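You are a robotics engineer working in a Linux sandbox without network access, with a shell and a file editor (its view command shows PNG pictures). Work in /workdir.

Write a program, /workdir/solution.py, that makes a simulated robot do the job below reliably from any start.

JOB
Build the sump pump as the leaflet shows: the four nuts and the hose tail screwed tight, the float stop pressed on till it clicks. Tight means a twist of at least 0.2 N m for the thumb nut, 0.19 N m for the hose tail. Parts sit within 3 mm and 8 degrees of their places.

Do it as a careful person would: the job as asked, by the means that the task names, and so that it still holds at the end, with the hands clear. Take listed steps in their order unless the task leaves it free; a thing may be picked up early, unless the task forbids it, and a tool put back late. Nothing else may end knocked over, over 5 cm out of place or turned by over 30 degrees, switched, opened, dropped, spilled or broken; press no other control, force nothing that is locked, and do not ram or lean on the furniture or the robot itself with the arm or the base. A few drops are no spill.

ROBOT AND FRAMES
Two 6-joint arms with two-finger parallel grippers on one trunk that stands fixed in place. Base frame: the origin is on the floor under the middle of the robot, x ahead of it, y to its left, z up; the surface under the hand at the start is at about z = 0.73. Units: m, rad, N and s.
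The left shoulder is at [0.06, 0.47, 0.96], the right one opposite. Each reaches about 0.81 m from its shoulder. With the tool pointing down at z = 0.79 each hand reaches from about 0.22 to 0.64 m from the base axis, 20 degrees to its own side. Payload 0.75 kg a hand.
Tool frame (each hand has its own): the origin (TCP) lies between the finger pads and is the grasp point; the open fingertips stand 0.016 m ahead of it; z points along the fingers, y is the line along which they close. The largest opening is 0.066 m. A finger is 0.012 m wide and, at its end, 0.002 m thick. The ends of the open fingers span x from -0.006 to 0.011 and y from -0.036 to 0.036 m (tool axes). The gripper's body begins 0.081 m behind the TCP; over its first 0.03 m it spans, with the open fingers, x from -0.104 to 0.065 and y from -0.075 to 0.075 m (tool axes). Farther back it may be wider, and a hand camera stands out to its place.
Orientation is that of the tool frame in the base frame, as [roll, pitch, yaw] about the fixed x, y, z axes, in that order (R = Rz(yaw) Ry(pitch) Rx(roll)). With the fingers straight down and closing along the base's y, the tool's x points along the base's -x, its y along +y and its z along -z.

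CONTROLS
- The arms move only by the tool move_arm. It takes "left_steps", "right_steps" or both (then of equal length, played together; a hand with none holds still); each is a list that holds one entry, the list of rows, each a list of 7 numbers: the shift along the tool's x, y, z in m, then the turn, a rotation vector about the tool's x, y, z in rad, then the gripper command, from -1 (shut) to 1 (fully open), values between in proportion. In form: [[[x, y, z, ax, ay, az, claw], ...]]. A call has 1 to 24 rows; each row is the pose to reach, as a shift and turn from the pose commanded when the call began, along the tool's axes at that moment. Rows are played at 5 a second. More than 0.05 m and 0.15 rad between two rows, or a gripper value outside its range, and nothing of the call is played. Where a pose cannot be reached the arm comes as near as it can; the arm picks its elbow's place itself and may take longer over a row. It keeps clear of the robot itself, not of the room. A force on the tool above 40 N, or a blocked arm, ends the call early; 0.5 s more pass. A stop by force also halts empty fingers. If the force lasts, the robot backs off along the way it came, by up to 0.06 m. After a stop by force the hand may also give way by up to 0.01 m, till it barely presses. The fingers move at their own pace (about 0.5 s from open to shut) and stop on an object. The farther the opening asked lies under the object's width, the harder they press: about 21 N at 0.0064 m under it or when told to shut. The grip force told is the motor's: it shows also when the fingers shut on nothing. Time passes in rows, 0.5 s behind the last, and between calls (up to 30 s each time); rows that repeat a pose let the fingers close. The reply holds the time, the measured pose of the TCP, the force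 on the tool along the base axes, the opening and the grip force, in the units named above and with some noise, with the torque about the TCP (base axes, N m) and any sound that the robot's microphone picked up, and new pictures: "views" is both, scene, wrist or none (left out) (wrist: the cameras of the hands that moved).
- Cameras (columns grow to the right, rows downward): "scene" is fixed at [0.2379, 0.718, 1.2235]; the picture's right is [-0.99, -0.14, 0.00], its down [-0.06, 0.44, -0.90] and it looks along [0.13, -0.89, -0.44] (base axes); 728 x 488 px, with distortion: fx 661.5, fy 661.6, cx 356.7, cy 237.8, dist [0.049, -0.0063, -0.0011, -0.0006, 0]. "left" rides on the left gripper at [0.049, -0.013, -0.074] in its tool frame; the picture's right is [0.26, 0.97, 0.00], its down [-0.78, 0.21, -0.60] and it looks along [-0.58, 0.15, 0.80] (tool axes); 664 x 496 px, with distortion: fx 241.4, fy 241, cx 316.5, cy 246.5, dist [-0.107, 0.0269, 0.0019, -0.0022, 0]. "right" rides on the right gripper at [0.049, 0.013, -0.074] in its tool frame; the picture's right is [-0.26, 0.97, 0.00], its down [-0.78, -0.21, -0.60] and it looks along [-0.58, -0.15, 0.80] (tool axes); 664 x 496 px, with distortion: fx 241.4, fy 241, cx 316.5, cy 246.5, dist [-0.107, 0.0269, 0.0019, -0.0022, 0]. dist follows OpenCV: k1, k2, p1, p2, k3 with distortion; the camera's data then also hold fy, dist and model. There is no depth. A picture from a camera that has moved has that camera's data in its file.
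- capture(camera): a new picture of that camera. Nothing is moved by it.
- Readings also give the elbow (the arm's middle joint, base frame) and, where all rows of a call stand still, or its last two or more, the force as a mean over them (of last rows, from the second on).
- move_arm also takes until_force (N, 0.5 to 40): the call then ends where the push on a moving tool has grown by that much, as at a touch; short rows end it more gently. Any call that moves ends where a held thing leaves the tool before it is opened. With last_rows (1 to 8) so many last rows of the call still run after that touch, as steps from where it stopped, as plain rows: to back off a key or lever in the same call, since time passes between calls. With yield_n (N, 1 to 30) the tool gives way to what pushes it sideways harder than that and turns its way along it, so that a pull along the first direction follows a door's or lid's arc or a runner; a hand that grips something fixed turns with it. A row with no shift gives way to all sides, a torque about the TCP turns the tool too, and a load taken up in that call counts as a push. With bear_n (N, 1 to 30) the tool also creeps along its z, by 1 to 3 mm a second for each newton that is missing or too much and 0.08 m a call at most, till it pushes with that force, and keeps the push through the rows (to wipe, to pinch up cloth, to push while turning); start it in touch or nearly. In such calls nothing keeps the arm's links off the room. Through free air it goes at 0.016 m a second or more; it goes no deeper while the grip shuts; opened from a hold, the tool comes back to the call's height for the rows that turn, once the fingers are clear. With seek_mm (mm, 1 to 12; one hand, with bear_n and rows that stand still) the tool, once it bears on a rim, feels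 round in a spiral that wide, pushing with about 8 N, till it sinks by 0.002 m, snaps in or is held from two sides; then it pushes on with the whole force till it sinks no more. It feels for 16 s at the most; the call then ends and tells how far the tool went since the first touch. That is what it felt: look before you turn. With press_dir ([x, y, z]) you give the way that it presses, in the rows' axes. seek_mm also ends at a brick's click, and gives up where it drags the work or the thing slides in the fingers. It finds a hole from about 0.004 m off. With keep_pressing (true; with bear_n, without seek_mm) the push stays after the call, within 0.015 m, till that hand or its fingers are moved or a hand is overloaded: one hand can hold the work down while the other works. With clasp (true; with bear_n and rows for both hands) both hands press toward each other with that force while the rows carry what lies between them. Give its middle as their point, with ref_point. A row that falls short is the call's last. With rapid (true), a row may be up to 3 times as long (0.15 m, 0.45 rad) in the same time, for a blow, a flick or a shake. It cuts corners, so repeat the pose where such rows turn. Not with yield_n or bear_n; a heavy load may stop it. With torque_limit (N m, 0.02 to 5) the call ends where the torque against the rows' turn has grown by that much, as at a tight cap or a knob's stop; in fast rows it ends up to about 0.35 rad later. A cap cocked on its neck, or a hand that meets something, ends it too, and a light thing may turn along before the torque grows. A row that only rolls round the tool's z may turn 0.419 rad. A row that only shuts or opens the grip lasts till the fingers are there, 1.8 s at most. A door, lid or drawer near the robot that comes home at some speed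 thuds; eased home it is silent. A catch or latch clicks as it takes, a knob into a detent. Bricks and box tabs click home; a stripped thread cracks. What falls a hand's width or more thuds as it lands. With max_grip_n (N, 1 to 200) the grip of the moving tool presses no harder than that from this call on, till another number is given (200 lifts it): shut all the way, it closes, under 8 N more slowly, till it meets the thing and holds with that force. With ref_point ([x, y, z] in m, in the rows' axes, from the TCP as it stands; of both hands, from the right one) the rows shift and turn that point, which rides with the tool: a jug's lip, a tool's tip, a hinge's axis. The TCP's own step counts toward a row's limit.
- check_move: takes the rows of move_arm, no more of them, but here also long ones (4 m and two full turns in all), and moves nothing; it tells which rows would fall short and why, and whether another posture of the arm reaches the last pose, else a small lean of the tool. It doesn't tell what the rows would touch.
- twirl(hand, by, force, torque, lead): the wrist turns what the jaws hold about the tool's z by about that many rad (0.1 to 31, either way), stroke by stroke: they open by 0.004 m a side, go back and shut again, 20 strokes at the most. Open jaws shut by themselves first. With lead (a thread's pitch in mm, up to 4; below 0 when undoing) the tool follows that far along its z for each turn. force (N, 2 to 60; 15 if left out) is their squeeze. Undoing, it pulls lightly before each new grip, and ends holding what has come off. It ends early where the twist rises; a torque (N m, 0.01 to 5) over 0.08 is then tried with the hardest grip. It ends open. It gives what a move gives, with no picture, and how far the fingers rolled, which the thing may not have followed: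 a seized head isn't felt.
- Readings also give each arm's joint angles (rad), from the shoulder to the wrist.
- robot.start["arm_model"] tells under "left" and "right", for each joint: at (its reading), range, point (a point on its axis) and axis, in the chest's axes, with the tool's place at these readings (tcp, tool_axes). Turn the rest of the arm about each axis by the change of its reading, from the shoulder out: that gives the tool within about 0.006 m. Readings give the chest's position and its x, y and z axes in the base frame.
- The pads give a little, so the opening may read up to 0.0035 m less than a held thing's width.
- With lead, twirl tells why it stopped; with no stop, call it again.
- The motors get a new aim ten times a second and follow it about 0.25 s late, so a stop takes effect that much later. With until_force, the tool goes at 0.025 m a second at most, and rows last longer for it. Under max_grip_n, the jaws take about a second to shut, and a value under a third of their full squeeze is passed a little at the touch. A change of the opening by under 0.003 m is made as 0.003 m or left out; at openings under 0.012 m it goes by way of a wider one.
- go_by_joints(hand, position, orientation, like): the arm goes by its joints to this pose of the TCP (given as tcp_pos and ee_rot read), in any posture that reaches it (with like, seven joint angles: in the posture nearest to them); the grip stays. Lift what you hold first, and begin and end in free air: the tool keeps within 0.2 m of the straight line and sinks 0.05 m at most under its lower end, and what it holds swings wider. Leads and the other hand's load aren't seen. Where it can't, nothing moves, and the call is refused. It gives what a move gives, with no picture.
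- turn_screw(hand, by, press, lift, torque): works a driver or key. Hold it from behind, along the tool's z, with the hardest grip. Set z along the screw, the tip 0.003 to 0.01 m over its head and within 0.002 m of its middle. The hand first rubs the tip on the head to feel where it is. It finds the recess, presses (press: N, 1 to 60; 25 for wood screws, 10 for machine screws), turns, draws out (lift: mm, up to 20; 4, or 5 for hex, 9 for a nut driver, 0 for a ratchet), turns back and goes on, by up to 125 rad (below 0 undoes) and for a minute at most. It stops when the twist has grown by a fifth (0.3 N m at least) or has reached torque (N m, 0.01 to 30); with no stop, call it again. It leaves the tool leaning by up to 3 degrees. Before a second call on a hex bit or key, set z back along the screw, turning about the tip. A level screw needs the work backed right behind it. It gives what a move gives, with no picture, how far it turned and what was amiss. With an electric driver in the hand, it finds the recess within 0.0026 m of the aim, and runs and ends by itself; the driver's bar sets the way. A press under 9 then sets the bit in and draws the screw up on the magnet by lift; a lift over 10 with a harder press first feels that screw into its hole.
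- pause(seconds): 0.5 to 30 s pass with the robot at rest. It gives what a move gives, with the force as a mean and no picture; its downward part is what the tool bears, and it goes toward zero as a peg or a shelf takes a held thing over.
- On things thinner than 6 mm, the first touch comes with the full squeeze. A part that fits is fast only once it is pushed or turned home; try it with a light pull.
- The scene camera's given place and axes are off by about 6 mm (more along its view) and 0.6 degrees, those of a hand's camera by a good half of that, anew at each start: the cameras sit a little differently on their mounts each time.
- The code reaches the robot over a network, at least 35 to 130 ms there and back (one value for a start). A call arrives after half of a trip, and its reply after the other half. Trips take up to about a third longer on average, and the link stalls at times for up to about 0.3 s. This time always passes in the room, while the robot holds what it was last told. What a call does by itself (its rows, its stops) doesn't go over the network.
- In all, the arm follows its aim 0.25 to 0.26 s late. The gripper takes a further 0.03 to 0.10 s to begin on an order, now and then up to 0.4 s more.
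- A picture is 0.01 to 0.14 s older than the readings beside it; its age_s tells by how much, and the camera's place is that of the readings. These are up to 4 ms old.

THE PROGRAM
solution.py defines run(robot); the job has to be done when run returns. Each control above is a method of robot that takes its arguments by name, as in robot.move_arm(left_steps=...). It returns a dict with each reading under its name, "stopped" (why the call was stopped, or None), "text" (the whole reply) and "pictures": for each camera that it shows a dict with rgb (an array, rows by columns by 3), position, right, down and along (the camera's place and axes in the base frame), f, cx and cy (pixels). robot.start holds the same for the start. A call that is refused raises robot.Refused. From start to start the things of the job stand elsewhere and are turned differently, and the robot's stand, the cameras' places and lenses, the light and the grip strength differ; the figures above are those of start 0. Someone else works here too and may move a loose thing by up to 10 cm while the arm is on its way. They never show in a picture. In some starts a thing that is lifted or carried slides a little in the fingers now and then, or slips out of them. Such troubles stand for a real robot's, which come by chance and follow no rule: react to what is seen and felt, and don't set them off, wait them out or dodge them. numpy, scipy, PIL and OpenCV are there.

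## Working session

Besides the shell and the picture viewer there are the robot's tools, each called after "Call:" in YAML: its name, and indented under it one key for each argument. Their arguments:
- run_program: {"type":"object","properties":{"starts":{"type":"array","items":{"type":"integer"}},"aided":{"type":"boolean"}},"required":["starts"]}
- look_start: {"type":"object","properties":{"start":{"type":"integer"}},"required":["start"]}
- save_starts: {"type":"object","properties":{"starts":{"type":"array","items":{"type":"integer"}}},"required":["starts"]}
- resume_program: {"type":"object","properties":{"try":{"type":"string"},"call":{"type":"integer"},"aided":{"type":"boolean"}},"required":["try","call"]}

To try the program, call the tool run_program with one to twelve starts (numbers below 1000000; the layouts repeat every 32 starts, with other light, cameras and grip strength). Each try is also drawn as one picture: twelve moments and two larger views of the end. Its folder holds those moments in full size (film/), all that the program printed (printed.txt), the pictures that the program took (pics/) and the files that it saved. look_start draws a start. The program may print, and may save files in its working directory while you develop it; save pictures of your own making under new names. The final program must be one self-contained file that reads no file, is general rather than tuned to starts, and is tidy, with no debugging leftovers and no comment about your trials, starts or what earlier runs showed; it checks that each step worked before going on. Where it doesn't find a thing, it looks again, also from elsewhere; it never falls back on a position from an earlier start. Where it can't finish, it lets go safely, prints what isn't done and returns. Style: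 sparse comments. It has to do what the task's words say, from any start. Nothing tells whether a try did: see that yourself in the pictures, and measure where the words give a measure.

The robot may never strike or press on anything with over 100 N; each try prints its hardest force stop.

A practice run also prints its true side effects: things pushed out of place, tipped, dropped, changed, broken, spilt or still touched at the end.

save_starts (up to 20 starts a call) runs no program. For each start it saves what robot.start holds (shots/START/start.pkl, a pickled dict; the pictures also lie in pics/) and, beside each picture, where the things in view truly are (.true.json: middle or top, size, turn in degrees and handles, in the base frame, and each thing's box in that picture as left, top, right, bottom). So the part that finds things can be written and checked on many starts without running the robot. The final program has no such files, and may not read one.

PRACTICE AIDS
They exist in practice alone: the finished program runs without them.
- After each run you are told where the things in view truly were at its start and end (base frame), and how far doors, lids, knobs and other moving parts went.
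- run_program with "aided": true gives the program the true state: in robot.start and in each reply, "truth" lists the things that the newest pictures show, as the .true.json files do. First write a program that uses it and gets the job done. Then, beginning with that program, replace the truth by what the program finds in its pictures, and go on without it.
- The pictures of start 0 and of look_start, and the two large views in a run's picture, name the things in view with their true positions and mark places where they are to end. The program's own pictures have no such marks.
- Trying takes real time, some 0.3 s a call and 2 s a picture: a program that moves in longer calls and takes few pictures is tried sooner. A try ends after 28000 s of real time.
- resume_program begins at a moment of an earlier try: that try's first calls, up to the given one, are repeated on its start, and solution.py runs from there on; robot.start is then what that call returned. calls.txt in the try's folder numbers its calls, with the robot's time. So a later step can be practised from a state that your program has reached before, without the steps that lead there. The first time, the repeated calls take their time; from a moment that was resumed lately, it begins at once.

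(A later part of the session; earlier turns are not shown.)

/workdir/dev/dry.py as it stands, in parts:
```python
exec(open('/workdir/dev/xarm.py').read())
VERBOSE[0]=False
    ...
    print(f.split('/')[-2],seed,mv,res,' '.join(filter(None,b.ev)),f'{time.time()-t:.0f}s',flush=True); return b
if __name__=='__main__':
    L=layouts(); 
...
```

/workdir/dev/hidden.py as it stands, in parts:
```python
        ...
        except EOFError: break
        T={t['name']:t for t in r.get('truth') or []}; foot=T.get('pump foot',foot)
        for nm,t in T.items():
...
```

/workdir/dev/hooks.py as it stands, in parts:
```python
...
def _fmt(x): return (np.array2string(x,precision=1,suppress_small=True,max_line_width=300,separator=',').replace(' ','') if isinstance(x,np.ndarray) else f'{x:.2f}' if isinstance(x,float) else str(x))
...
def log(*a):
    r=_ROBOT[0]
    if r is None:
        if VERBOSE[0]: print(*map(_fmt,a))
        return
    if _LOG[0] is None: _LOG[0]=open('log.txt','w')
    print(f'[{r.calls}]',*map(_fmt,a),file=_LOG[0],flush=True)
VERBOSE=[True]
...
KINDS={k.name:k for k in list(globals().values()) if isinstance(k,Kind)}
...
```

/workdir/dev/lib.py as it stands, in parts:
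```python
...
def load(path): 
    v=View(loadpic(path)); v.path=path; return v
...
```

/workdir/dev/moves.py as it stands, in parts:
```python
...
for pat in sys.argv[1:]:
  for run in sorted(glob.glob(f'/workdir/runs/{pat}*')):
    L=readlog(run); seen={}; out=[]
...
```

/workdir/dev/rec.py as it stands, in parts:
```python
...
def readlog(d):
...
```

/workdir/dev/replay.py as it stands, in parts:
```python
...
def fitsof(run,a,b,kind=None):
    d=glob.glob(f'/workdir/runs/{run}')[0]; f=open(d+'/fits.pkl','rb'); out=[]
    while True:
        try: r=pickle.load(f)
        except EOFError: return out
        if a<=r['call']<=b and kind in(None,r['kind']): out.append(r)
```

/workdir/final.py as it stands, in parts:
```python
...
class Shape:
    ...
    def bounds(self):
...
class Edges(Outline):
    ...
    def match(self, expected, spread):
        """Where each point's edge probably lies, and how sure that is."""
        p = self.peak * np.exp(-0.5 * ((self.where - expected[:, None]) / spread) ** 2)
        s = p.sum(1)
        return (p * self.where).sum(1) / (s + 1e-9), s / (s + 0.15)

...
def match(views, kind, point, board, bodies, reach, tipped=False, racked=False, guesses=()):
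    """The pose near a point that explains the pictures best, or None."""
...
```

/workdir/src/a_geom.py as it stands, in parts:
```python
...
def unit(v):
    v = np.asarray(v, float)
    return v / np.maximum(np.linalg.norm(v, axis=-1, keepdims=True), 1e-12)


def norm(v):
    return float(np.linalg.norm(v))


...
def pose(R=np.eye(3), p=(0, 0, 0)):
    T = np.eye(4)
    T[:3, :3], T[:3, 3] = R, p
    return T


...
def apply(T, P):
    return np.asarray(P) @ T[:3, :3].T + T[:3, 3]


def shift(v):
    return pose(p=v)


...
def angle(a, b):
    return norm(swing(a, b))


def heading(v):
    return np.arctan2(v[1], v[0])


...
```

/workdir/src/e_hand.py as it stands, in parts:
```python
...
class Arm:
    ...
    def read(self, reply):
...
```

```bash
cd /workdir; python3 dev/seat.py washer 045_start120 045_start145 045_start111 045_start127 | cut -c1-330
```

```text
045_start120 S.0,.0,16 |1.3,-.1,16 |-.9,.3,10 |-.3,.3,10 |-.1,.1,7.0 |-.4,-.4,3.5 |.0,-.1,1.9 L.1,.4,2.2 C0,.2,.8/.6,-1.3,0 
  438 r g49 l50 S-1.2,-.8,18 |.1,-1.5,13 |.4,-.7,12 |1.1,-2.6,12 W.6,.2,12 |1.6,-1.7,12 W1.1,.4,12 |2.7,-1.6,12 |4.4,-1.3,11 L4.4,-1.3,11 T( washer does not go in) 
  459 r g49 l49 S-.1,1.0,14 |.1,1.3,12 |1.9,-1.7,12 W-1.4,-.7,12 |-.5,-3.1,12 W-.9,-.2,12 |.8,-3.2,12 L.8,-3.1,12 T( washer does not go in) S-.6,-.7,12 |1.3,.3,10 |1.1,1.0,10 W.7,.5,10 |1.6,1.8,10 |1.4,2.0,10 W1.2,.7,9.9 |1.5,1.2,10 L1.5,1.3,10 T( washer does not go in) 
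  497 r g46 l46 S.9,-.4,18 |.5,.7,14 |.2,.6,12 |1.7,-1.0,12 |2.1,-1.8,12 W-.1,.5,12 |1.0,-1.0,12 |1.2,-1.4,12 W.2,-.2,12 |1.5,-2.4,12 |1.9,-2.8,12 L1.9,-2.7,12 T( washer does not go in) 
  518 r g44 l44 S.4,-1.1,18 |.4,-1.5,19 W-2.3,.9,15 |-1.0,-1.6,12 |0,-3.5,12 W-1.0,.3,12 |.4,-2.0,12 |1.0,-2.8,12 W-.6,.5,12 |.7,-1.1,12 L.7,-1.1,12 T( washer does not go in) S-1.0,.2,13 |-.1,.9,11 |.7,1.1,9.6 |.5,.7,9.5 W-1.4,.6,9.5 |2.4,1.8,12 W-2.6,.9,9.6 |.4,2.5,9.5 |1.4,3.6,9.3 W-1.5,1.6,9.3 |1.4,1.8,9.1 |1.9,2.5,9.4 L1.9,2
  559 r g42 l42 S-.1,.6,17 |1.3,.0,16 |2.8,.1,14 W-.3,-1.3,12 |2.3,-1.4,11 |3.7,-.9,10 W.2,-.5,12 |1.2,-.7,11 |1.1,-.5,11 W-.2,-.5,11 |2.4,-.7,12 L2.4,-.7,12 T( washer does not go in) 
  580 r g39 l39 S.4,-.1,17 |1.0,-.7,15 |1.6,-.4,12 |2.3,-.4,11 |3.1,-.4,9.8 W.5,1.6,11 |2.6,.6,11 |3.5,.1,9.9 L3.5,0,9.8 C?-1.1,-.6,-.6/.2,-.2,.0 C?.5,-.9,.7/0,.0,0 T(e stud washer fell off)
045_start145 
  425 l g23 l23 S.2,.3,17 |-.3,-1.5,15 |-.2,-1.3,11 |-.1,-1.3,11 W.3,1.4,7.5 |.5,1.3,.7 L.5,1.1,.5 C.1,.2,-.3/.1,.0,0 
  454 r g36 l36 S.5,-.7,16 |1.3,.6,13 |-.1,-.4,9.9 |.5,0,7.3 |.4,0,4.3 |.6,.2,4.6 L.6,.2,4.7 C.0,-.4,.2/.0,.2,0 
  488 l g36 l36 S-.2,1.0,14 |.7,1.7,13 |1.7,-.1,12 W.1,0,8.9 |1.2,.1,8.1 |.7,.2,6.3 |.5,-.4,5.7 L.5,-.4,5.7 C-.6,-.3,.0/.3,-1.7,0 
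  521 l g34 l34 S-.5,.1,17 |.2,.0,13 |.8,.8,12 |1.5,1.1,12 W-.5,.0,12 |.6,.8,12 |1.7,2.0,12 W.1,.4,12 |1.6,1.1,13 L1.7,1.2,13 T( washer does not go in) 
  541 l g34 l34 S-1.0,-.5,16 |.3,.8,14 |1.4,1.3,12 |2.6,.6,10 W-.7,-1.7,12 |1.2,-1.0,12 W-.6,-1.1,12 |.1,1.1,12 L.1,1.1,12 T( washer does not go in) T(o move the stud washer) T(o move the stud washer) T(o move the stud washer) T(o move the stud washer) T(o move the stud washer) T(o move the stud washer) T(o move the stud washer)
045_start111 
  421 r g23 l23 S-.3,.6,18 |.9,-.4,15 |1.0,-.9,12 |1.1,-.9,9.3 |1.5,-1.3,7.6 |.7,-.9,5.4 |.7,-.9,5.2 L.6,-.9,5.3 C-.1,.1,-.6/.4,-.4,0 
  454 l g12 l12 S0,-.2,15 |.7,.3,14 |.9,.7,11 |1.1,.3,5.4 |1.2,.2,4.2 |1.2,.2,4.1 L1.1,.3,4.1 C-.3,.4,.4/-.6,-1.2,.0 
  484 l g35 l35 S1.2,-.4,16 |1.2,.6,11 |.4,-.1,9.8 |.2,-.1,7.1 |-.6,-.8,6.2 |.2,.6,3.9 L.2,.6,4.0 C-.2,.4,.1/.1,-.1,.0 
  512 l g48 l48 S-.7,.1,16 |-.3,.9,12 |.3,.1,13 |.8,-.1,13 W-.5,.2,12 |1.4,-2.5,14 W-1.4,-.2,12 |.1,-1.5,13 W-.2,-.7,12 |.8,-.6,12 |1.9,-1.0,13 L1.9,-.9,13 T( washer does not go in) 
  532 l g50 l49 S-.7,-.9,17 |.1,-.9,15 |0,-.3,12 |.3,-.2,12 W-.3,.7,12 |1.4,-1.9,14 W-.3,1.2,12 |1.5,-.8,12 |2.3,-1.2,13 W.3,2.3,12 |2.0,.7,12 |2.3,.1,12 L2.3,.2,12 T( washer does not go in) S.1,.1,13 |.4,-.3,10 |.6,-.4,10 W1.8,.4,9.3 |2.4,-.1,9.2 |2.6,.4,4.9 |2.7,.4,2.3 |2.7,.6,.8 L2.7,.8,.9 C.4,.3,.6/-1.7,-1.0,0 
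  586 r g12 l12 S1.0,-.1,17 |.1,-.6,15 |.2,-1.0,11 |1.2,-1.0,8.3 |1.2,-.8,5.9 |1.4,-.5,5.1 |1.3,-.4,5.0 L1.2,-.2,5.0 C-.8,-.6,1.2/.5,-1.3,0
045_start127 
  414 r g24 l24 S.6,-.1,17 |-.1,.1,14 |.1,-.3,12 |.8,-.6,12 W.0,1.1,12 |1.1,-1.1,12 W-.7,2.3,13 |1.4,.3,13 L1.3,.3,13 T( washer does not go in) 
  431 r g24 l24 S-.2,-.6,20 |.5,-1.6,18 |.2,-1.1,14 |-.4,.5,8.3 |.4,.0,6.8 |.1,.3,3.2 |.4,0,3.2 L.4,0,3.2 C.3,.0,.3/-.2,-.7,.0 
  462 l g24 l24 S-1.0,-.5,15 |.7,-1.5,13 |1.2,-.7,11 |1.4,-.3,11 W-.2,.2,8.3 |.8,.1,6.2 |.9,.3,5.8 |.9,.6,5.6 L.9,.6,5.7 C-.5,-.4,.0/.1,-.9,.0 
  495 l g36 l36 S-1.1,-.3,15 |3.0,-.4,18 W-2.9,.1,13 |1.1,.1,12 |1.3,.1,10 W1.3,-.1,10 |1.1,0,11 W-.9,-.3,7.5 |.1,-.1,5.9 |-.2,-.1,4.1 L-.2,.2,4.1 C-.4,-.1,.2/.0,-1.2,0 
  532 l g44 l44 T(r has to be aimed anew) T(r has to be aimed anew) S-.8,0,13 |-.6,-.2,11 |-.1,-.1,11 W-.6,-.9,11 |.5,.4,11 |.8,1.2,11 W-.5,.7,11 |.8,2.4,11 L.9,2.3,11 T( washer does not go in) 
  564 l g45 l45 S.8,.4,18 |-1.1,-1.5,14 |-1.0,-1.7,13 |.1,-1.5,13 W-.1,-2.5,12 |.9,-.7,13 W.3,-.1,12 |.9,.7,12 |2.7,-.5,12 L2.8,-.5,12 T( washer does not go in) 
  583 l g42 l42 S-.4,-.9,15 |0,.0,12 |.8,0,11 |1.9,.2,11 W.2,.1,11 |1.1,.3,12 W.9,2.1,11 |2.1,.9,10 |2.3,.6,8.8 L2.3,.6,8.8 C-.4,-.4,.2/.5,-.9,.0
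```

```bash
cd /workdir; cat dev/hooks.py; cat dev/fits.py; cat dev/lg.py
```

```text
import time as _time
_LOG=[None]; _T0=_time.time()
def _fmt(x): return (np.array2string(x,precision=1,suppress_small=True,max_line_width=300,separator=',').replace(' ','') if isinstance(x,np.ndarray) else f'{x:.2f}' if isinstance(x,float) else str(x))
_ROBOT=[None]
def log(*a):
    r=_ROBOT[0]
    if r is None:
        if VERBOSE[0]: print(*map(_fmt,a))
        return
    if _LOG[0] is None: _LOG[0]=open('log.txt','w')
    print(f'[{r.calls}]',*map(_fmt,a),file=_LOG[0],flush=True)
VERBOSE=[True]
def note(arm,reply):
    ex=[l for l in reply['text'].split('\n') if not l.startswith(('left_','right_','chest','t:','left joints','right joints','left:','right:','stops so far')) and l.strip()]
    if ex or reply['stopped']: log('   !!',arm.name,'; '.join(ex)[:230])
def devrobot(robot):
    r=Rec(robot); _ROBOT[0]=r; return r
_SH=[0]
def shot(view,part,found,others=()):
    if _ROBOT[0] is None: return
    os.makedirs('fits',exist_ok=True); _SH[0]+=1
    with open('fits.pkl','ab') as f: pickle.dump(dict(call=_ROBOT[0].calls,kind=part.kind.name,P=found.T,score=found.score,**packview(view)),f)
    try: Image.fromarray(overlay(view,[(part.shape,found.T)],s=330,pad=25,others=others,gain=1.5)).save(f"fits/{_ROBOT[0].calls:04d}_{_SH[0]:03d}_{part.kind.name.split()[-1]}.jpg",quality=88)
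    except Exception as e: log('shot failed',e)
def show(part,m):
    def st(s): return '-' if s is None else f"{s.arm.name} {s.cost:.1f} at {_fmt(s.T[:3,3]*1e3)} grasp {angle((inv(s.T)@s.tool)[:3,2],-Z)/DEG:.0f} lean {angle(s.tool[:3,2],-Z)/DEG:.0f} w {s.width*1e3:.0f}"
    log('PLAN',part.kind.name,None if m is None else f"{m.cost:.1f} {'direct' if m.direct else 'relay'} take {st(m.take)} put {st(m.put)}")
KINDS={k.name:k for k in list(globals().values()) if isinstance(k,Kind)}
_SHARED={**{'S'+n:k.shape for n,k in KINDS.items()},**{'R'+n:k.racked for n,k in KINDS.items() if k.rack},**{'K'+n:k for n,k in KINDS.items()}}
_IDS={id(v):k for k,v in _SHARED.items()}
class _P(pickle.Pickler):
    def persistent_id(s,o):
        if id(o) in _IDS: return _IDS[id(o)]
        if isinstance(o,Rec): return 'robot'
        if isinstance(o,View): return 'view'
        if isinstance(o,type) and o.__name__ in globals() and globals()[o.__name__] is o and o.__module__ not in('builtins',) and not o.__module__.startswith(('numpy','scipy')): return 'C'+o.__name__
def checkpoint(b,tag):
    r=_ROBOT[0]
    if r is None: return
    log('checkpoint',tag,'call',r.calls,'t',b.arms[0].reply['t'] if b.arms[0].reply['t']>b.arms[1].reply['t'] else b.arms[1].reply['t'],'real',int(_time.time()-_T0),'cpu',int(_time.process_time()))
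    st={k:v for k,v in b.__dict__.items() if k!='troubles'}
    with open(f'ck_{tag}.pkl','wb') as f: _P(f).dump((r.calls,st))
    pickle.dump(TRUTH,open('truth.pkl','wb'))
def thaw(path,r=None,cls=None):
    class U(pickle.Unpickler):
        def persistent_load(s,p): return r if p=='robot' else None if p=='view' else _SHARED[p] if p in _SHARED else globals()[p[1:]]
    calls,st=U(open(path,'rb')).load(); cls=cls or Fitter; b=cls.__new__(cls); b.__dict__.update(st); b.troubles=(Trouble,)
    if r: r.calls=calls; b.troubles=(Trouble,r.Refused)
    return b
def restore(robot,path): return thaw(path,devrobot(robot))
TRUTH=[]
def truly(kind,T):
    r=_ROBOT[0]
    if r is None or not r.truth: return ''
    lo,hi=kind.shape.bounds(); m=apply(T,(lo+hi)/2); c=[t for t in (r.truth if kind is None else r.known.values()) if t['name']==('stop' if kind is STOP and t['name']=='stop' else kind.name)]
    c=[t for t in r.truth if t['name'] in (kind.name,'stop'*(kind is STOP))] or c
    if not c: return ''
    t=min(c,key=lambda t:norm(m-t['centre'])); d=(m-t['centre'])*1e3
    return f"| err {d[0]:.1f},{d[1]:.1f},{d[2]:.1f} tilt {angle(T[:3,2],Z)/DEG:.1f}/{t['tilt']}"+('' if kind.round else f" yaw {heading(T[:3,0])/DEG:.0f}/{t['yaw']}")
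PROBE=[()]
def probe(arm,q,half,opening,tight):
    for lim in PROBE[0] if tight else ():
        arm.clasp(opening); arm.play([q+np.r_[np.zeros(5),-half]],touching=True,rapid=True); arm.clasp(0)
        try: arm.play([q+np.r_[np.zeros(5),r] for r in np.linspace(-half,half,7)[1:]],touching=True,torque_limit=lim); hit=False
        except Trouble as e: hit=True
        log('PROBE',lim,hit,-arm.moment@arm.T[:3,2],'grip',arm.reply[arm.name+'_grip_force'],'roll',(arm.q[5]-q[5]+half)/DEG)
        if not hit: break
import sys,glob
sys.path.insert(0,'/workdir/dev')
from PIL import Image,ImageDraw
run=glob.glob(f'/workdir/runs/{sys.argv[1]}*')[0]; a,b=int(sys.argv[2]),int(sys.argv[3]); S=int(sys.argv[4]) if len(sys.argv)>4 else 220; pat=sys.argv[5] if len(sys.argv)>5 else ''
F=[f for f in sorted(glob.glob(run+'/fits/*')) if a<=int(f.split('/')[-1][:4])<=b and pat in f.split('/')[-1]][:30]; cols=min(len(F),1320//S)
m=Image.new('RGB',(S*cols,S*((len(F)+cols-1)//cols)))
for k,f in enumerate(F):
    i=Image.open(f); s=S/max(i.size); i=i.resize((int(i.width*s),int(i.height*s)),Image.LANCZOS); ImageDraw.Draw(i).text((2,2),f.split('/')[-1][:-4],fill=(0,255,255)); m.paste(i,(k%cols*S,k//cols*S))
m.save('/tmp/m.png')
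import sys,re,glob
run=glob.glob(f'/workdir/runs/{sys.argv[1]}')[0]; a,b=int(sys.argv[2]),int(sys.argv[3]); pat=sys.argv[4] if len(sys.argv)>4 else ''
for l in open(run+'/log.txt'):
    m=re.match(r'\[(\d+)\]\s+(.*)',l)
    if m and a<=int(m[1])<=b and 'checkpoint trouble' not in l and re.search(pat,m[2]):
        t=re.sub(r'\b(pump|thrust|ceramic|inlet|stud|thumb|check|hose|switch|the|casing(?= seal)) ','',m[2]); t=re.sub(r'(?<![\d.])0\.(\d)',r'.\1',t).replace('-0.,','0,').replace('-0.]','0]').replace('0.,','0,').replace(', ',',').replace('| err','e')
        t=re.sub(r' yaw \S+','',t) if 'foot' in t else t
        print(m[1],t[:170])
```

```bash
cd /workdir; cat dev/rec.py; ls runs/045_start120 | head -50; python3 dev/lg.py 045_start120 430 460
```

```text
import pickle
class Rec:
    """logs all calls; pictures are referenced by their number per camera"""
    def __init__(s,robot):
        s.robot=robot; s.Refused=robot.Refused; s.start=robot.start; s.n={}; s.f=open('log.pkl','wb'); s.calls=0; s.tag=None; s.truth=None; s.known={}; s.put('start',{},robot.start)
    def put(s,name,kw,r):
        d={k:v for k,v in r.items() if k!='pictures'}; d['pics']={}
        for c,p in (r.get('pictures') or {}).items():
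            d['pics'][c]=s.n.get(c,0); p['number']=s.n.get(c,0); s.truth=r.get('truth'); s.n[c]=s.n.get(c,0)+1
        for t in r.get('truth') or []: s.known[t['name'],tuple(t['centre'])]=t
        pickle.dump((name,kw,d,s.tag),s.f); s.f.flush()
    def __getattr__(s,name):
        def f(**kw):
            r=getattr(s.robot,name)(**kw); s.calls+=1; s.put(name,kw,r); return r
        return f
def readlog(d):
    import glob
    L=[]; f=open(d+'/log.pkl','rb'); files={c:sorted(glob.glob(d+f'/pics/*_{c}.png'),key=lambda a:int(a.split('/')[-1].split('_')[0])) for c in('left','right','scene')}
    while True:
        try: L.append(pickle.load(f))
        except EOFError: break
        L[-1][2]['files']={c:files[c][k] for c,k in L[-1][2]['pics'].items() if k<len(files[c])}
    return L
calls.txt
ck_00shaft.pkl
ck_01screen.pkl
ck_02bush.pkl
ck_03casing.pkl
ck_04impeller.pkl
ck_05seal.pkl
ck_06motor.pkl
ck_near.pkl
ck_survey.pkl
ck_trouble458.pkl
ck_trouble475.pkl
ck_trouble496.pkl
ck_trouble517.pkl
ck_trouble536.pkl
ck_trouble558.pkl
ck_trouble579.pkl
ck_trouble654.pkl
film
film.png
fits
fits.pkl
log.pkl
log.txt
pics
printed.txt
solution.py
truth.pkl
431 see washer .80 46 col .91 [.4,.1,.8] [-.1,.3,0.] e 1.1,.9,-1.2 tilt 1.0/4
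435 at [-.4,-.3,-1.1]
436 grip 16.60 17.80 33.40
438 see washer .56 39 col .97 [.1,-.3,1.] [-1.7,1.1,0] e 2.1,.7,-.8 tilt 2.6/6
438 see washer .48 38 col .97 [-3.1,-.1,.6] [6.1,2.8,-3.4] e -.7,-.8,-1.1 tilt 7.3/6
438 PLAN washer 1.2 direct take - put right 1.2 at [522.1,-30.4,806.8] grasp 49 lean 50 w 17
441 see washer .60 40 col .97 [-.1,-.3,-.4] [-1.,.5,-.1] e -2.2,3.8,-1.5 tilt 1.7/4
441 see washer .61 41 col .95 [-1.4,-.2,0] [-2.,.8,1.] e -2.2,2.6,-1.2 tilt 2.8/4
441 see foot .59 554 col .46 [-1.1,-.7,.2] [.1,.3,0] e -2.6,-.1,.2 tilt .4/0
444 see washer .60 40 col .95 [0,-.1,0.] [-.8,.2,0] e -1.9,3.7,-1.8 tilt 1.3/3
444 see foot .59 506 col .41 [.4,0,-.3] [0,-.2,0.] e -2.7,-.4,-.1 tilt .2/0
449 start [-1.2,-.8,17.8] [-.1,.1,.1]
450 lower 14.76 [.1,-1.5,13.] [-1.5,-.5,1.0]
451 lower 11.76 [.4,-.7,12.3] [-1.1,-.8,1.2]
452 lower 8.76 [1.1,-2.6,12.2] [-2.8,-2.7,5.6]
453 wiggle 1.50 [.6,.2,12.1] [-3.2,-2.7,2.1]
454 lower 9.14 [1.6,-1.7,12.2] [.6,.4,3.5]
455 wiggle 3.00 [1.1,.4,12.1] [-4.6,-3.6,5.3]
456 lower 9.09 [2.7,-1.6,12.] [-1.7,-2.3,4.4]
457 lower 6.09 [4.4,-1.3,10.7] [-2.3,.3,4.5]
458 see washer .63 40 col .94 [0,0,.1] [-.3,-1.,0] e -1.7,3.6,-1.3 tilt 2.0/2
458 left .44 [4.4,-1.3,10.8] [-.8,-1.4,-.2]
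458 TROUBLE washer does not go in
459 PLAN washer 1.3 direct take - put right 1.3 at [521.,-30.7,806.8] grasp 49 lean 49 w 17
```

```bash
cd /workdir; cat > dev/bias.py <<'E'
exec(open('/workdir/dev/xarm.py').read())
import sys,re
VERBOSE[0]=False
def allfits(run):
    f=open(run+'/fits.pkl','rb'); out=[]
    while True:
        try: out.append(pickle.load(f))
        except EOFError: return out
def rows(kindname,pats):
  for pat in pats:
    for run in sorted(glob.glob(f'/workdir/runs/{pat}*')):
        try: F=allfits(run); L=readlog(run)
        except Exception as e: continue
        txt=open(run+'/log.txt').read().split('\n')
        starts=[int(re.match(r'\[(\d+)\]',l)[1]) for l in txt if re.match(r'\[\d+\]\s+start ',l)]
        lefts=[(int(re.match(r'\[(\d+)\]',l)[1]),float(l.split()[2])) for l in txt if re.match(r'\[\d+\]\s+left ',l)]
        wig=[int(re.match(r'\[(\d+)\]',l)[1]) for l in txt if re.match(r'\[\d+\]\s+wiggle ',l)]
        for c in starts:
            prev=[f for f in F if f['call']<=c]; last=prev[-1]['call']; same=[f for f in prev if f['call']==last]
            w=[f for f in same if f['kind']==kindname]; ft=[f for f in same if f['kind']=='pump foot']
            if not w or not ft or same[0]['kind']!=kindname: continue
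            w,ft=w[0],ft[-1]; truth=L[last][2].get('truth')
            if not truth: continue
            end=next((l for l in lefts if l[0]>=c),(c,np.nan))
            yield run,c,w,ft,truth,end,sum(c<=k<=end[0] for k in wig)
if __name__=='__main__':
  kind=KINDS[sys.argv[1]]
  out=[]
  for run,c,w,ft,truth,end,nw in rows(kind.name,sys.argv[2:]):
    lo,hi=kind.shape.bounds(); m=apply(w['P'],(lo+hi)/2)
    tw=[t for t in truth if t['name']==kind.name]; tf=[t for t in truth if t['name']=='pump foot']
    if not tw or not tf: continue
    tw=min(tw,key=lambda t:norm(m-t['centre'])); tf=tf[0]
    lo,hi=FOOT.shape.bounds(); TF=pose(rot(Z*tf['yaw']*DEG),tf['centre'])@shift(-(lo+hi)/2)
    if abs(heading(TF[:3,0])-heading(ft['P'][:3,0]))%(2*np.pi)>1 and abs(heading(TF[:3,0])-heading(ft['P'][:3,0]))%(2*np.pi)<5: print('yaw?',tf['yaw'],heading(ft['P'][:3,0])/DEG); continue
    rel=(apply(inv(ft['P']),m)-apply(inv(TF),tw['centre']))   # believed minus true, foot frame
    rel=ft['P'][:3,:3]@rel
    tool=w['T']@inv(w['mount']); ray=unit(m-w['T'][:3,3]); lean=angle(tool[:3,2],-Z)/DEG
    side=unit(np.cross(ray,Z)); up=np.cross(side,ray); rt=rel@tool[:3,:3]
    hw=apply(inv(tool),m)
    print(run.split('/')[-1].replace('start',''),c,w['n'][0],'lean %2.0f'%lean,'el %2.0f'%(90-angle(ray,-w['P'][:3,2])/DEG),'rel',_fmt(rel*1e3),'ray/side/up',_fmt(np.array([rel@ray,rel@side,rel@up])*1e3),'held',_fmt(hw*1e3),'w',nw,'left %.1f'%end[1])
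E
export OMP_NUM_THREADS=1 OPENBLAS_NUM_THREADS=1; python3 dev/bias.py 'stud washer' 045 044 | cut -c1-150
```

```text
045_100 373 l lean  2 el 59 rel [-0.4,0.7,-0.1] ray/side/up [-0.3,-0.4,-0.6] held [2.5,0.4,11.8] w 0 left -3.1
045_100 407 r lean 50 el 11 rel [-1.3,1.,-0.5] ray/side/up [1.3,-1.1,-0.2] held [1.1,0.6,14.3] w 1 left -3.5
045_100 440 l lean  3 el 58 rel [0.5,-1.5,-1.9] ray/side/up [2.3,0.8,0.2] held [1.9,0.3,11.9] w 0 left -4.7
045_100 470 l lean  6 el 69 rel [-1.1,0.8,-1.4] ray/side/up [1.7,-1.,0.4] held [3.1,0.3,12.7] w 0 left -6.6
045_100 500 l lean 16 el 77 rel [-0.1,-0.5,-0.9] ray/side/up [1.,-0.3,0.2] held [4.5,0.3,16.4] w 0 left -6.5
045_101 398 r lean  3 el 61 rel [-0.8,-0.6,0.7] ray/side/up [-0.7,0.9,0.1] held [3.9,-0.3,9.] w 0 left -4.0
045_101 425 r lean 12 el 48 rel [1.2,-1.4,-1.9] ray/side/up [2.6,0.8,0.1] held [1.1,-0.,13.5] w 2 left 4.3
045_101 445 r lean  7 el 54 rel [1.6,-2.8,2.8] ray/side/up [-4.2,-0.1,-0.9] held [3.6,0.2,8.7] w 1 left -3.1
045_101 481 r lean  5 el 56 rel [-1.4,-1.3,-1.9] ray/side/up [2.5,0.7,0.4] held [0.1,-0.4,14.2] w 0 left -6.5
045_101 511 r lean 24 el 38 rel [1.,-0.1,-1.2] ray/side/up [1.6,-0.,-0.3] held [2.,-0.,15.1] w 0 left -6.6
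045_108 382 l lean  8 el 54 rel [-1.3,0.2,0.8] ray/side/up [-1.3,0.4,-0.5] held [1.8,-0.3,13.3] w 0 left -0.7
045_108 421 r lean 63 el -0 rel [0.4,-0.9,-1.9] ray/side/up [-0.9,0.3,-1.9] held [4.5,-0.2,13.3] w 2 left -5.8
045_108 453 l lean  7 el 54 rel [1.1,-0.5,0.2] ray/side/up [0.4,-0.7,0.9] held [1.1,0.,12.4] w 0 left -6.1
045_108 482 l lean 24 el 81 rel [0.4,-0.1,-0.2] ray/side/up [0.1,-0.2,-0.4] held [3.6,0.,15.4] w 0 left -6.6
045_108 512 l lean 24 el 81 rel [0.1,-0.1,0.2] ray/side/up [-0.2,-0.1,0.1] held [3.1,-0.,14.] w 0 left -6.1
045_111 431 r lean 23 el 40 rel [0.8,1.3,-1.7] ray/side/up [2.2,0.2,-0.3] held [3.7,-0.4,16.5] w 0 left -5.1
045_111 462 l lean 11 el 49 rel [1.1,-1.4,-2.1] ray/side/up [2.7,-0.4,-0.1] held [-0.1,0.3,14.4] w 0 left -6.3
045_111 492 l lean 34 el 79 rel [-0.2,-0.8,-1.9] ray/side/up [2.,-0.5,0.2] held [4.3,0.3,16.] w 0 left -6.4
045_111 520 l lean 48 el 10 rel [2.9,-1.3,-1.4] ray/side/up [3.4,0.1,-0.7] held [0.2,0.8,17.1] w 3 left 2.3
045_111 540 l lean 49 el 10 rel [2.4,-1.1,-1.3] ray/side/up [2.8,0.1,-0.8] held [0.3,0.8,17.1] w 3 left 1.5
045_111 560 l lean 47 el 12 rel [2.6,0.8,-0.9] ray/side/up [2.8,0.3,-0.3] held [0.3,0.4,17.1] w 1 left -3.6
045_111 595 r lean 12 el 50 rel [0.4,1.8,-2.2] ray/side/up [2.8,-0.5,-0.1] held [2.,-0.5,14.5] w 0 left -5.4
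045_119 411 l lean 36 el 24 rel [2.,-1.9,-0.3] ray/side/up [2.5,-0.8,0.8] held [1.6,0.3,15.2] w 1 left -2.1
045_119 447 r lean 47 el 17 rel [-0.,1.5,1.1] ray/side/up [1.1,0.2,1.5] held [2.1,-0.5,15.9] w 0 left -6.5
045_119 480 l lean 24 el 36 rel [1.5,-1.9,0.1] ray/side/up [1.9,-0.2,1.5] held [2.3,0.4,15.5] w 1 left -1.8
045_119 514 l lean 25 el 81 rel [0.7,-1.1,0.5] ray/side/up [-0.6,-1.2,-0.5] held [5.,0.3,11.2] w 0 left -4.6
045_119 547 r lean  1 el 59 rel [0.9,-1.7,-1.8] ray/side/up [2.5,0.7,0.6] held [0.2,-0.3,9.9] w 1 left -5.4
045_120 411 l lean  3 el 58 rel [-1.,-1.1,-0.2] ray/side/up [-0.,1.4,-0.3] held [1.9,-0.3,12.] w 0 left -2.3
045_120 449 r lean 51 el 13 rel [1.2,4.5,-1.6] ray/side/up [4.9,0.5,-0.5] held [0.,-0.7,14.] w 2 left 0.4
045_120 468 r lean 50 el 15 rel [1.4,4.3,-1.4] ray/side/up [4.6,0.8,-0.3] held [-0.,-0.8,13.9] w 2 left 1.8
045_120 488 r lean 49 el 15 rel [3.2,-0.3,-1.7] ray/side/up [3.5,0.6,-0.8] held [0.1,-0.7,13.9] w 2 left 5.6
045_120 506 r lean 46 el 19 rel [0.9,4.4,-1.5] ray/side/up [4.7,0.2,0.] held [0.3,-0.9,13.9] w 2 left 1.1
045_120 526 r lean 44 el 20 rel [1.5,4.1,-2.2] ray/side/up [4.7,0.9,-0.6] held [0.2,-0.8,13.9] w 3 left 1.6
045_120 546 r lean 43 el 20 rel [3.1,1.7,-2.1] ray/side/up [4.1,-0.4,-0.7] held [0.4,-0.7,14.] w 3 left 5.0
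045_120 568 r lean 41 el 23 rel [3.7,2.3,-1.7] ray/side/up [4.7,0.4,0.2] held [0.5,-0.7,13.9] w 3 left 1.1
045_120 588 r lean 38 el 26 rel [3.5,2.6,-2.] ray/side/up [4.8,-0.,0.1] held [0.5,-0.7,13.7] w 1 left -0.6
045_124 353 r lean  2 el 59 rel [-0.,-0.4,0.1] ray/side/up [-0.2,-0.4,-0.2] held [2.8,-0.1,7.1] w 0 left -2.6
045_124 382 r lean 11 el 51 rel [-0.8,1.5,-2.3] ray/side/up [2.9,0.3,-0.1] held [1.7,-0.3,13.5] w 1 left -6.1
045_124 413 r lean 11 el 50 rel [2.2,0.1,-0.8] ray/side/up [1.7,1.4,0.9] held [1.4,-0.2,10.1] w 0 left -3.7
045_124 441 l lean 23 el 41 rel [-0.2,-0.9,-0.7] ray/side/up [0.9,0.7,-0.2] held [1.8,-0.,14.8] w 0 left -4.7
045_127 422 r lean 25 el 38 rel [-0.2,0.2,-0.] ray/side/up [0.1,-0.3,0.] held [2.8,-0.1,15.5] w 2 left 2.5
045_127 439 r lean 24 el 39 rel [-0.5,-0.2,-0.2] ray/side/up [-0.2,-0.4,-0.4] held [2.9,-0.1,15.3] w 0 left -7.2
045_127 470 l lean 24 el 38 rel [1.6,0.4,-0.7] ray/side/up [1.3,-1.3,0.1] held [1.8,0.2,15.1] w 1 left -4.7
045_127 505 l lean 35 el 27 rel [1.8,-1.6,-0.8] ray/side/up [2.5,0.1,0.4] held [1.7,0.2,16.] w 3 left -6.3
045_127 555 l lean 45 el 18 rel [1.1,-3.4,-0.9] ray/side/up [3.6,-0.6,0.3] held [1.7,0.8,16.8] w 2 left 6.5
045_127 573 l lean 44 el 20 rel [2.3,-2.3,-1.7] ray/side/up [3.6,0.5,-0.6] held [2.,0.,17.] w 2 left 1.7
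045_127 592 l lean 41 el 22 rel [2.1,-2.7,-2.] ray/side/up [3.8,0.9,-0.6] held [2.,-0.1,16.9] w 2 left -1.6
045_145 432 l lean 23 el 79 rel [-1.2,0.1,-2.9] ray/side/up [3.,-0.9,0.3] held [2.6,0.7,17.1] w 1 left -9.9
045_145 464 r lean 35 el 80 rel [0.,-0.3,-0.5] ray/side/up [0.5,-0.3,-0.1] held [3.,-0.1,15.1] w 0 left -5.7
045_145 498 l lean 36 el 24 rel [0.8,-1.,-0.3] ray/side/up [1.3,0.2,0.3] held [0.6,0.3,14.6] w 1 left -4.7
045_145 531 l lean 34 el 26 rel [1.,-2.6,-1.3] ray/side/up [3.,0.4,0.] held [-1.2,0.4,17.6] w 2 left 2.5
045_145 552 l lean 34 el 26 rel [1.3,-2.9,-1.8] ray/side/up [3.7,0.3,-0.2] held [-1.4,0.6,17.6] w 2 left 1.9
045_97 407 r lean 26 el 37 rel [-0.1,-1.,0.4] ray/side/up [-1.1,0.1,-0.3] held [-0.1,-0.1,10.1] w 1 left -1.2
045_97 437 l lean  5 el 56 rel [1.,-1.2,-1.3] ray/side/up [2.,0.1,0.6] held [1.4,0.2,14.5] w 0 left -1.9
045_97 454 l lean 39 el 77 rel [0.4,0.,-2.] ray/side/up [2.1,0.,-0.1] held [1.7,0.4,13.9] w 0 left -7.0
045_97 486 l lean  4 el 65 rel [0.1,-0.2,-0.4] ray/side/up [0.3,0.1,-0.3] held [2.1,0.2,12.6] w 0 left -7.8
045_98 376 r lean 20 el 42 rel [0.1,1.,-0.8] ray/side/up [1.2,-0.4,-0.] held [0.6,-0.3,14.4] w 0 left -5.6
045_98 408 l lean 12 el 52 rel [0.8,-1.2,-1.6] ray/side/up [2.2,-0.,0.1] held [2.2,0.3,15.4] w 1 left -5.8
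045_98 436 l lean 36 el 28 rel [0.8,-1.,0.1] ray/side/up [1.1,0.2,0.7] held [2.2,-0.1,14.] w 1 left -4.5
045_98 468 l lean 35 el 29 rel [1.3,-1.3,-1.3] ray/side/up [2.2,0.5,-0.3] held [-0.1,0.2,15.1] w 1 left -3.3
044_102 394 r lean 39 el 23 rel [0.6,-0.1,-0.2] ray/side/up [-0.2,0.5,-0.3] held [2.9,-0.2,15.] w 0 left -6.5
044_102 425 l lean  7 el 55 rel [1.1,1.2,-0.5] ray/side/up [0.4,-1.6,-0.3] held [0.5,0.2,12.2] w 0 left -5.2
044_102 456 l lean 25 el 40 rel [1.2,-0.8,-1.3] ray/side/up [1.8,-0.8,-0.2] held [3.4,0.1,14.8] w 0 left -6.8
044_102 487 l lean 24 el 81 rel [0.2,1.,-0.3] ray/side/up [0.1,0.4,-0.9] held [3.2,0.1,15.3] w 0 left -8.0
044_103 360 r lean  6 el 68 rel [0.6,-0.8,-1.6] ray/side/up [1.8,0.,0.3] held [2.5,-0.4,9.6] w 0 left -4.3
044_103 391 l lean 13 el 48 rel [0.9,-1.2,-1.3] ray/side/up [1.9,0.2,0.3] held [0.7,0.3,14.5] w 0 left -7.3
044_103 424 r lean 24 el 82 rel [0.4,-0.9,-2.] ray/side/up [1.9,1.,-0.6] held [2.9,-0.2,14.6] w 0 left -6.0
044_103 452 r lean 24 el 40 rel [1.2,-0.3,-1.2] ray/side/up [1.7,0.4,-0.1] held [2.4,-0.1,14.7] w 0 left -6.2
044_105 428 r lean 14 el 75 rel [-0.3,0.1,-0.8] ray/side/up [0.7,0.1,-0.5] held [3.3,-0.2,13.6] w 0 left -6.5
044_105 459 l lean 23 el 40 rel [1.3,-1.1,-1.8] ray/side/up [2.4,-0.2,-0.3] held [2.6,0.5,15.8] w 0 left -5.4
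044_105 488 l lean 47 el 16 rel [1.4,-1.2,-0.5] ray/side/up [1.9,0.1,0.] held [0.9,0.6,15.7] w 0 left -4.5
044_105 519 r lean 23 el 40 rel [0.5,-0.1,0.2] ray/side/up [0.2,-0.1,0.5] held [1.5,-0.1,14.5] w 0 left -5.4
044_112 379 l lean  1 el 57 rel [-0.2,0.2,-0.1] ray/side/up [0.2,-0.1,0.2] held [2.,0.1,11.5] w 0 left -6.0
044_112 409 l lean 24 el 34 rel [1.2,-1.4,-1.3] ray/side/up [2.2,-0.2,-0.1] held [0.4,0.6,12.3] w 0 left -2.6
044_112 441 r lean  1 el 63 rel [-0.5,-0.8,-1.2] ray/side/up [1.3,0.8,-0.2] held [1.9,-0.3,13.] w 0 left -6.7
044_112 471 l lean  2 el 61 rel [-1.1,-1.,-1.6] ray/side/up [2.1,0.4,0.5] held [2.7,0.3,11.8] w 0 left -5.6
044_112 502 l lean  2 el 60 rel [-0.4,0.5,-1.7] ray/side/up [1.6,-0.6,-0.7] held [2.5,0.5,11.6] w 0 left -7.0
044_115 382 l lean 14 el 76 rel [-0.6,0.6,-1.] ray/side/up [1.,0.8,0.1] held [3.,0.2,10.7] w 0 left -4.8
044_115 416 r lean 13 el 47 rel [-0.,-3.,2.9] ray/side/up [-4.1,-0.6,-0.2] held [4.6,0.4,9.] w 1 left -3.3
044_115 449 r lean 23 el 39 rel [0.4,-0.2,-0.3] ray/side/up [0.6,0.2,0.] held [2.3,0.1,15.2] w 0 left -5.3
044_115 481 l lean 23 el 82 rel [-0.7,-0.6,-1.3] ray/side/up [1.4,-0.8,0.2] held [4.4,0.2,14.3] w 0 left -6.5
044_117 370 r lean 24 el 38 rel [1.2,1.9,-0.9] ray/side/up [2.3,0.1,0.7] held [2.3,-0.3,15.7] w 0 left -5.8
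044_117 402 l lean 13 el 48 rel [0.3,-1.1,-1.4] ray/side/up [1.8,0.5,-0.2] held [2.1,0.1,15.] w 0 left -6.0
044_117 437 l lean 35 el 80 rel [-0.5,0.3,-1.3] ray/side/up [1.3,0.6,0.] held [3.4,0.2,14.5] w 0 left -5.3
044_117 469 r lean 26 el 36 rel [1.4,1.2,-0.3] ray/side/up [1.1,-1.4,0.4] held [1.7,0.2,14.6] w 0 left -3.6
044_118 402 r lean 24 el 39 rel [0.2,1.1,-0.8] ray/side/up [1.3,-0.3,0.1] held [3.2,-0.3,16.1] w 0 left -5.9
044_118 430 l lean  5 el 56 rel [-0.1,-0.3,-0.] ray/side/up [0.1,0.2,0.2] held [1.6,0.1,12.] w 0 left -6.3
044_118 462 l lean 24 el 85 rel [0.4,-0.5,-0.3] ray/side/up [0.2,-0.4,-0.6] held [3.9,-0.,14.8] w 0 left -6.7
044_118 492 l lean 36 el 78 rel [0.1,-0.3,-1.] ray/side/up [1.1,0.1,0.1] held [4.,0.,15.4] w 0 left -6.1
044_121 374 r lean 14 el 77 rel [-0.,-0.5,-0.8] ray/side/up [0.8,0.4,0.] held [3.4,-0.2,14.3] w 0 left -8.6
044_121 405 l lean 25 el 37 rel [1.3,-1.2,-1.1] ray/side/up [2.,-0.3,0.2] held [3.6,0.4,15.] w 0 left -6.7
044_121 438 l lean 36 el 26 rel [0.5,-0.5,-0.2] ray/side/up [0.8,0.1,0.2] held [2.2,-0.1,16.2] w 0 left -7.3
044_121 472 r lean 23 el 41 rel [1.1,0.6,-1.] ray/side/up [1.6,-0.5,-0.] held [3.,-0.2,15.3] w 0 left -4.6
044_122 359 l lean  6 el 53 rel [-0.9,0.8,1.2] ray/side/up [-1.6,-0.2,-0.2] held [4.,0.3,9.9] w 1 left -2.1
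044_122 396 r lean 41 el 22 rel [1.1,2.3,-0.7] ray/side/up [2.6,0.7,0.2] held [0.6,-0.3,14.8] w 1 left -3.6
044_122 428 l lean  6 el 51 rel [0.7,-0.9,-1.3] ray/side/up [1.7,0.,0.1] held [1.7,0.4,10.7] w 0 left -5.4
044_122 459 l lean 12 el 72 rel [0.2,0.3,-1.7] ray/side/up [1.7,0.3,-0.3] held [3.,0.2,15.3] w 0 left -8.1
044_122 491 l lean 15 el 75 rel [0.5,-1.1,-1.9] ray/side/up [1.8,-1.2,-0.5] held [4.2,0.2,13.4] w 0 left -6.5
044_96 366 r lean  1 el 63 rel [-0.1,-0.5,-1.4] ray/side/up [1.4,0.5,-0.4] held [3.1,-0.2,11.9] w 1 left -4.4
044_96 399 r lean  7 el 55 rel [0.2,-0.7,-1.] ray/side/up [1.1,0.5,-0.2] held [1.3,-0.,12.9] w 0 left -6.3
044_96 431 r lean 14 el 77 rel [0.4,0.,-1.4] ray/side/up [1.4,0.4,-0.1] held [4.4,-0.3,13.7] w 0 left -7.5
044_96 459 r lean 24 el 40 rel [0.9,1.,-1.2] ray/side/up [1.7,0.7,-0.2] held [2.5,-0.2,15.4] w 0 left -4.8
044_99 359 r lean  7 el 68 rel [1.,1.,-1.4] ray/side/up [1.8,-0.5,0.6] held [4.2,-0.4,12.3] w 0 left -6.3
044_99 389 r lean 12 el 50 rel [1.1,-0.,-1.1] ray/side/up [1.5,0.3,0.1] held [3.3,-0.3,16.2] w 0 left -6.4
044_99 422 r lean 25 el 36 rel [-0.3,0.7,0.5] ray/side/up [-0.9,0.1,-0.] held [1.6,-0.2,12.7] w 0 left -4.8
044_99 454 r lean 24 el 38 rel [-0.6,0.,-0.3] ray/side/up [0.1,-0.6,-0.3] held [3.9,-0.2,15.] w 0 left -6.1
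```

```bash
cd /workdir; cat src/b_shape.py | sed -n 1,150p; grep -n "def overlay" -A22 dev/lib.py
```

```text
# ---------------------------------------------------------------- shapes

class Shape:
    """A body made of upright tubes and blocks, with the edges that a camera can see of it. Built in mm."""

    def __init__(self):
        self.rings, self.walls, self.lines, self.tubes, self.blocks = [], [], [], [], []
        self.middle, self.paint, self.cache = np.zeros(3), 0, {}

    def ring(self, r, z, at=(0, 0), w=1.0, cord=0.0):
        self.rings.append((*at, z, r, cord, w))
        return self

    def wall(self, r, z0, z1, at=(0, 0), w=1.0, r1=None):
        self.walls.append((*at, z0, r, z1, r if r1 is None else r1, w))
        return self

    def tube(self, r, z0, z1, bore=0.0, at=(0, 0)):
        self.tubes.append((*at, z0, z1, bore, r))
        return self

    def drum(self, r, z0, z1, bore=0.0, at=(0, 0), w=1.0, ends=(1, 1)):
        self.tube(r, z0, z1, bore, at).wall(r, z0, z1, at, w)
        for z, end in zip((z0, z1), ends):
            if end:
                self.ring(r, z, at, w * end)
                if bore:
                    self.ring(bore, z, at, w * end)
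        return self

    def line(self, a, b, w=1.0):
        self.lines.append((*a, *b, w))
        return self

    def frame(self, at, half, z, w=1.0):
        c = [(at[0] + i * half[0], at[1] + j * half[1], z) for i, j in ((1, 1), (-1, 1), (-1, -1), (1, -1))]
        for k in range(4):
            self.line(c[k - 1], c[k], w)
        return self

    def block(self, at, half, z0, z1, yaw=0.0):
        self.blocks.append((*at, z0, z1, *half, yaw))
        return self

    def points(self, spacing):
        """Points along all edges; those of a wall or a cord lie on its axis, with its radius beside them."""
        P, tangent, radius, weight = [], [], [], []

        def put(p, t, r, w):
            P.append(p)
            tangent.append(np.broadcast_to(t, p.shape))
            radius.append(np.broadcast_to(r, len(p)))
            weight.append(np.full(len(p), w))

        def spread(length):
            n = max(1, int(length / spacing + 0.37))
            return (np.arange(n) + 0.5) / n

        for x, y, z, r, cord, w in self.rings:
            a = 2 * np.pi * spread(max(2 * np.pi * r, 8 * spacing))
            c, s = np.cos(a), np.sin(a)
            put(np.c_[x + r * c, y + r * s, z + 0 * a], np.c_[-s, c, 0 * a], cord, w)
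        for x, y, z0, r0, z1, r1, w in self.walls:
            u = spread(abs(z1 - z0) * 0.7)
            for side in (1, -1):
                put(np.c_[x + 0 * u, y + 0 * u, z0 + u * (z1 - z0)], (side * (r1 - r0), 0, z1 - z0),
                    side * (r0 + u * (r1 - r0)), w)
        for *ends, w in self.lines:
            a, b = np.array(ends[:3]), np.array(ends[3:])
            put(a + spread(norm(b - a))[:, None] * (b - a), b - a, 0, w)
        P, tangent, radius, weight = map(np.concatenate, (P, tangent, radius, weight))
        return P * MM, unit(tangent), radius * MM, weight

    def outline(self, eye, spacing):
        grade = int(np.clip(round(2 * np.log2(spacing / MM)), -1, 5))
        if grade not in self.cache:
            self.cache[grade] = self.points(2 ** (grade / 2))
        P, tangent, radius, weight = self.cache[grade]
        P, tangent, weight = P.copy(), tangent.copy(), weight.copy()
        k = tangent[:, 2] == 0
        P[k] += unit(np.cross(tangent[k], eye - P[k])) * radius[k, None]
        k = ~k & (radius != 0)
        to_eye, r, t = eye - P[k], radius[k], tangent[k]
        flat = np.hypot(to_eye[:, 0], to_eye[:, 1]) + 1e-9
        flare = np.sign(r) * t[:, 0] / t[:, 2]
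        c = (abs(r) + flare * to_eye[:, 2]) / flat
        a = heading(to_eye.T) + np.sign(r) * np.arccos(np.clip(c, -1, 1))
        out = np.c_[np.cos(a), np.sin(a), 0 * a]
        P[k] += out * abs(r)[:, None]
        tangent[k] = out * flare[:, None] + Z
        weight[k] *= (abs(c) < 0.97) * np.minimum(1, 1.4 * flat / np.linalg.norm(to_eye, axis=1))
        return P, tangent, weight

    def hides(self, eye, P, slack=0.25):
        """Which of the points the body hides from the eye."""
        P = P / MM
        D = eye / MM - P
        D[abs(D) < 1e-6] = 1e-6
        hidden = np.zeros(len(P), bool)
        (px, py, pz), (dx, dy, dz) = P.T[:, :, None], D.T[:, :, None]

        def slab(p, d, lo, hi, t0=0.0, t1=1.0):
            a, b = (lo + slack - p) / d, (hi - slack - p) / d
            return np.maximum(np.minimum(a, b), t0), np.minimum(np.maximum(a, b), t1)

        if self.tubes:
            x, y, z0, z1, bore, r = np.array(self.tubes).T
            t0, t1 = slab(pz, dz, z0, z1)
            a, b, c = dx * dx + dy * dy, (px - x) * dx + (py - y) * dy, (px - x) ** 2 + (py - y) ** 2
            t = np.minimum(np.maximum(-b / a, t0), t1)
            far = np.maximum((a * t0 + 2 * b) * t0, (a * t1 + 2 * b) * t1) + c
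            hidden |= ((t0 < t1) & ((a * t + 2 * b) * t + c < (r - slack) ** 2) & (far > (bore + slack) ** 2)).any(1)
        if self.blocks:
            x, y, z0, z1, ha, hb, yaw = np.array(self.blocks).T
            c, s = np.cos(yaw), np.sin(yaw)
            t0, t1 = slab(pz, dz, z0, z1)
            t0, t1 = slab((px - x) * c + (py - y) * s, dx * c + dy * s + 1e-9, -ha, ha, t0, t1)
            t0, t1 = slab((py - y) * c - (px - x) * s, dy * c - dx * s + 1e-9, -hb, hb, t0, t1)
            hidden |= (t0 < t1).any(1)
        return hidden

    def distance(self, P):
        """How far each point lies outside the body."""
        px, py, pz = (P / MM).T[:, :, None]
        sides = []
        if self.tubes:
            x, y, z0, z1, bore, r = np.array(self.tubes).T
            rho = np.hypot(px - x, py - y)
            sides.append([np.maximum(rho - r, np.where(bore > 0, bore, -r) - rho), np.maximum(z0 - pz, pz - z1)])
        if self.blocks:
            x, y, z0, z1, ha, hb, yaw = np.array(self.blocks).T
            c, s = np.cos(yaw), np.sin(yaw)
            sides.append([abs((px - x) * c + (py - y) * s) - ha, abs((py - y) * c - (px - x) * s) - hb,
                          np.maximum(z0 - pz, pz - z1)])
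        d = [np.linalg.norm(np.maximum(s, 0), axis=0) + np.minimum(np.max(s, 0), 0) for s in sides]
        return np.hstack(d).min(1) * MM

    def skin(self):
        """Points spread over the body's surface, some 6 mm apart."""
        if 'skin' not in self.cache:
            def span(a, b):
                return np.linspace(a, b, int(abs(b - a) / 7) + 2)
            P = [(x + u * np.cos(a), y + u * np.sin(a), z) for x, y, z0, z1, bore, r in self.tubes
                 for z in span(z0, z1) for u in (span(bore, r) if z in (z0, z1) else [r])
                 for a in np.linspace(0, 2 * np.pi, int(u) + 6, endpoint=False)]
            P += [rot(Z * yaw) @ (u, v, z) + (x, y, 0) for x, y, z0, z1, ha, hb, yaw in self.blocks
                  for u in span(-ha, ha) for v in span(-hb, hb) for z in (z0, z1)]
            self.cache['skin'] = np.array(P) * MM
11:def overlay(view,items,box=None,s=3,gain=1.3,pad=12,others=()):
12-    E=[Edges(view,sh,T,4,others) for sh,T in items]
13-    if box is None:
14-        uv=np.concatenate([e.uv for e in E]+[view.project(items[0][1][:3,3])[None]]); box=(*np.maximum(uv.min(0)-pad,0).astype(int),*np.minimum(uv.max(0)+pad,view.size).astype(int))
15-    box=tuple(int(b) for b in box)
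16-    if s is None or s>20: s=max(1,int((s or 400)/max(box[2]-box[0],box[3]-box[1])))
17-    im=zoom(view.rgb,box,s,None,gain,step=1000); d=ImageDraw.Draw(im)
18-    for e in E:
19-        for (u,v),q,w in zip((e.uv+.5-box[:2])*s,e.support(),e.weight):
20-            if w>0.05: d.rectangle([u-.5,v-.5,u+.5,v+.5],fill=(0,255,0) if q>.4 else (255,0,255))
21-    return np.array(im)
22-def refine(make,g,obs,free,sigma,iters=8,spreads=None,gs=2.,verbose=True,tie=None):
23-    """obs: list of [view,T]; g dict of geometry"""
24-    g0=dict(g); g=dict(g)
25-    for it in range(iters):
26-        s=(spreads or [2,1.5,1.2,1,1,.8,.8,.8,.8,.8,.8,.8])[it]
27-        sh=make(**g); var=[make(**{**g,k:g[k]+1e-4}) for k in free]
28-        n=len(free)+6*len(obs); H=np.zeros((n,n)); b=np.zeros(n); sc=[]
29-        for i,(v,T) in enumerate(obs):
30-            e=Edges(v,sh,T,int(2.5*s+2)); C=inv(v.T)@T; eye=inv(C)[:3,3]; sp=3.0*norm(eye-sh.middle)/v.f[0]
31-            J=np.zeros((len(e.P),n))
32-            for j,u in enumerate(var):
33-                P=u.outline(eye,sp)[0]
```

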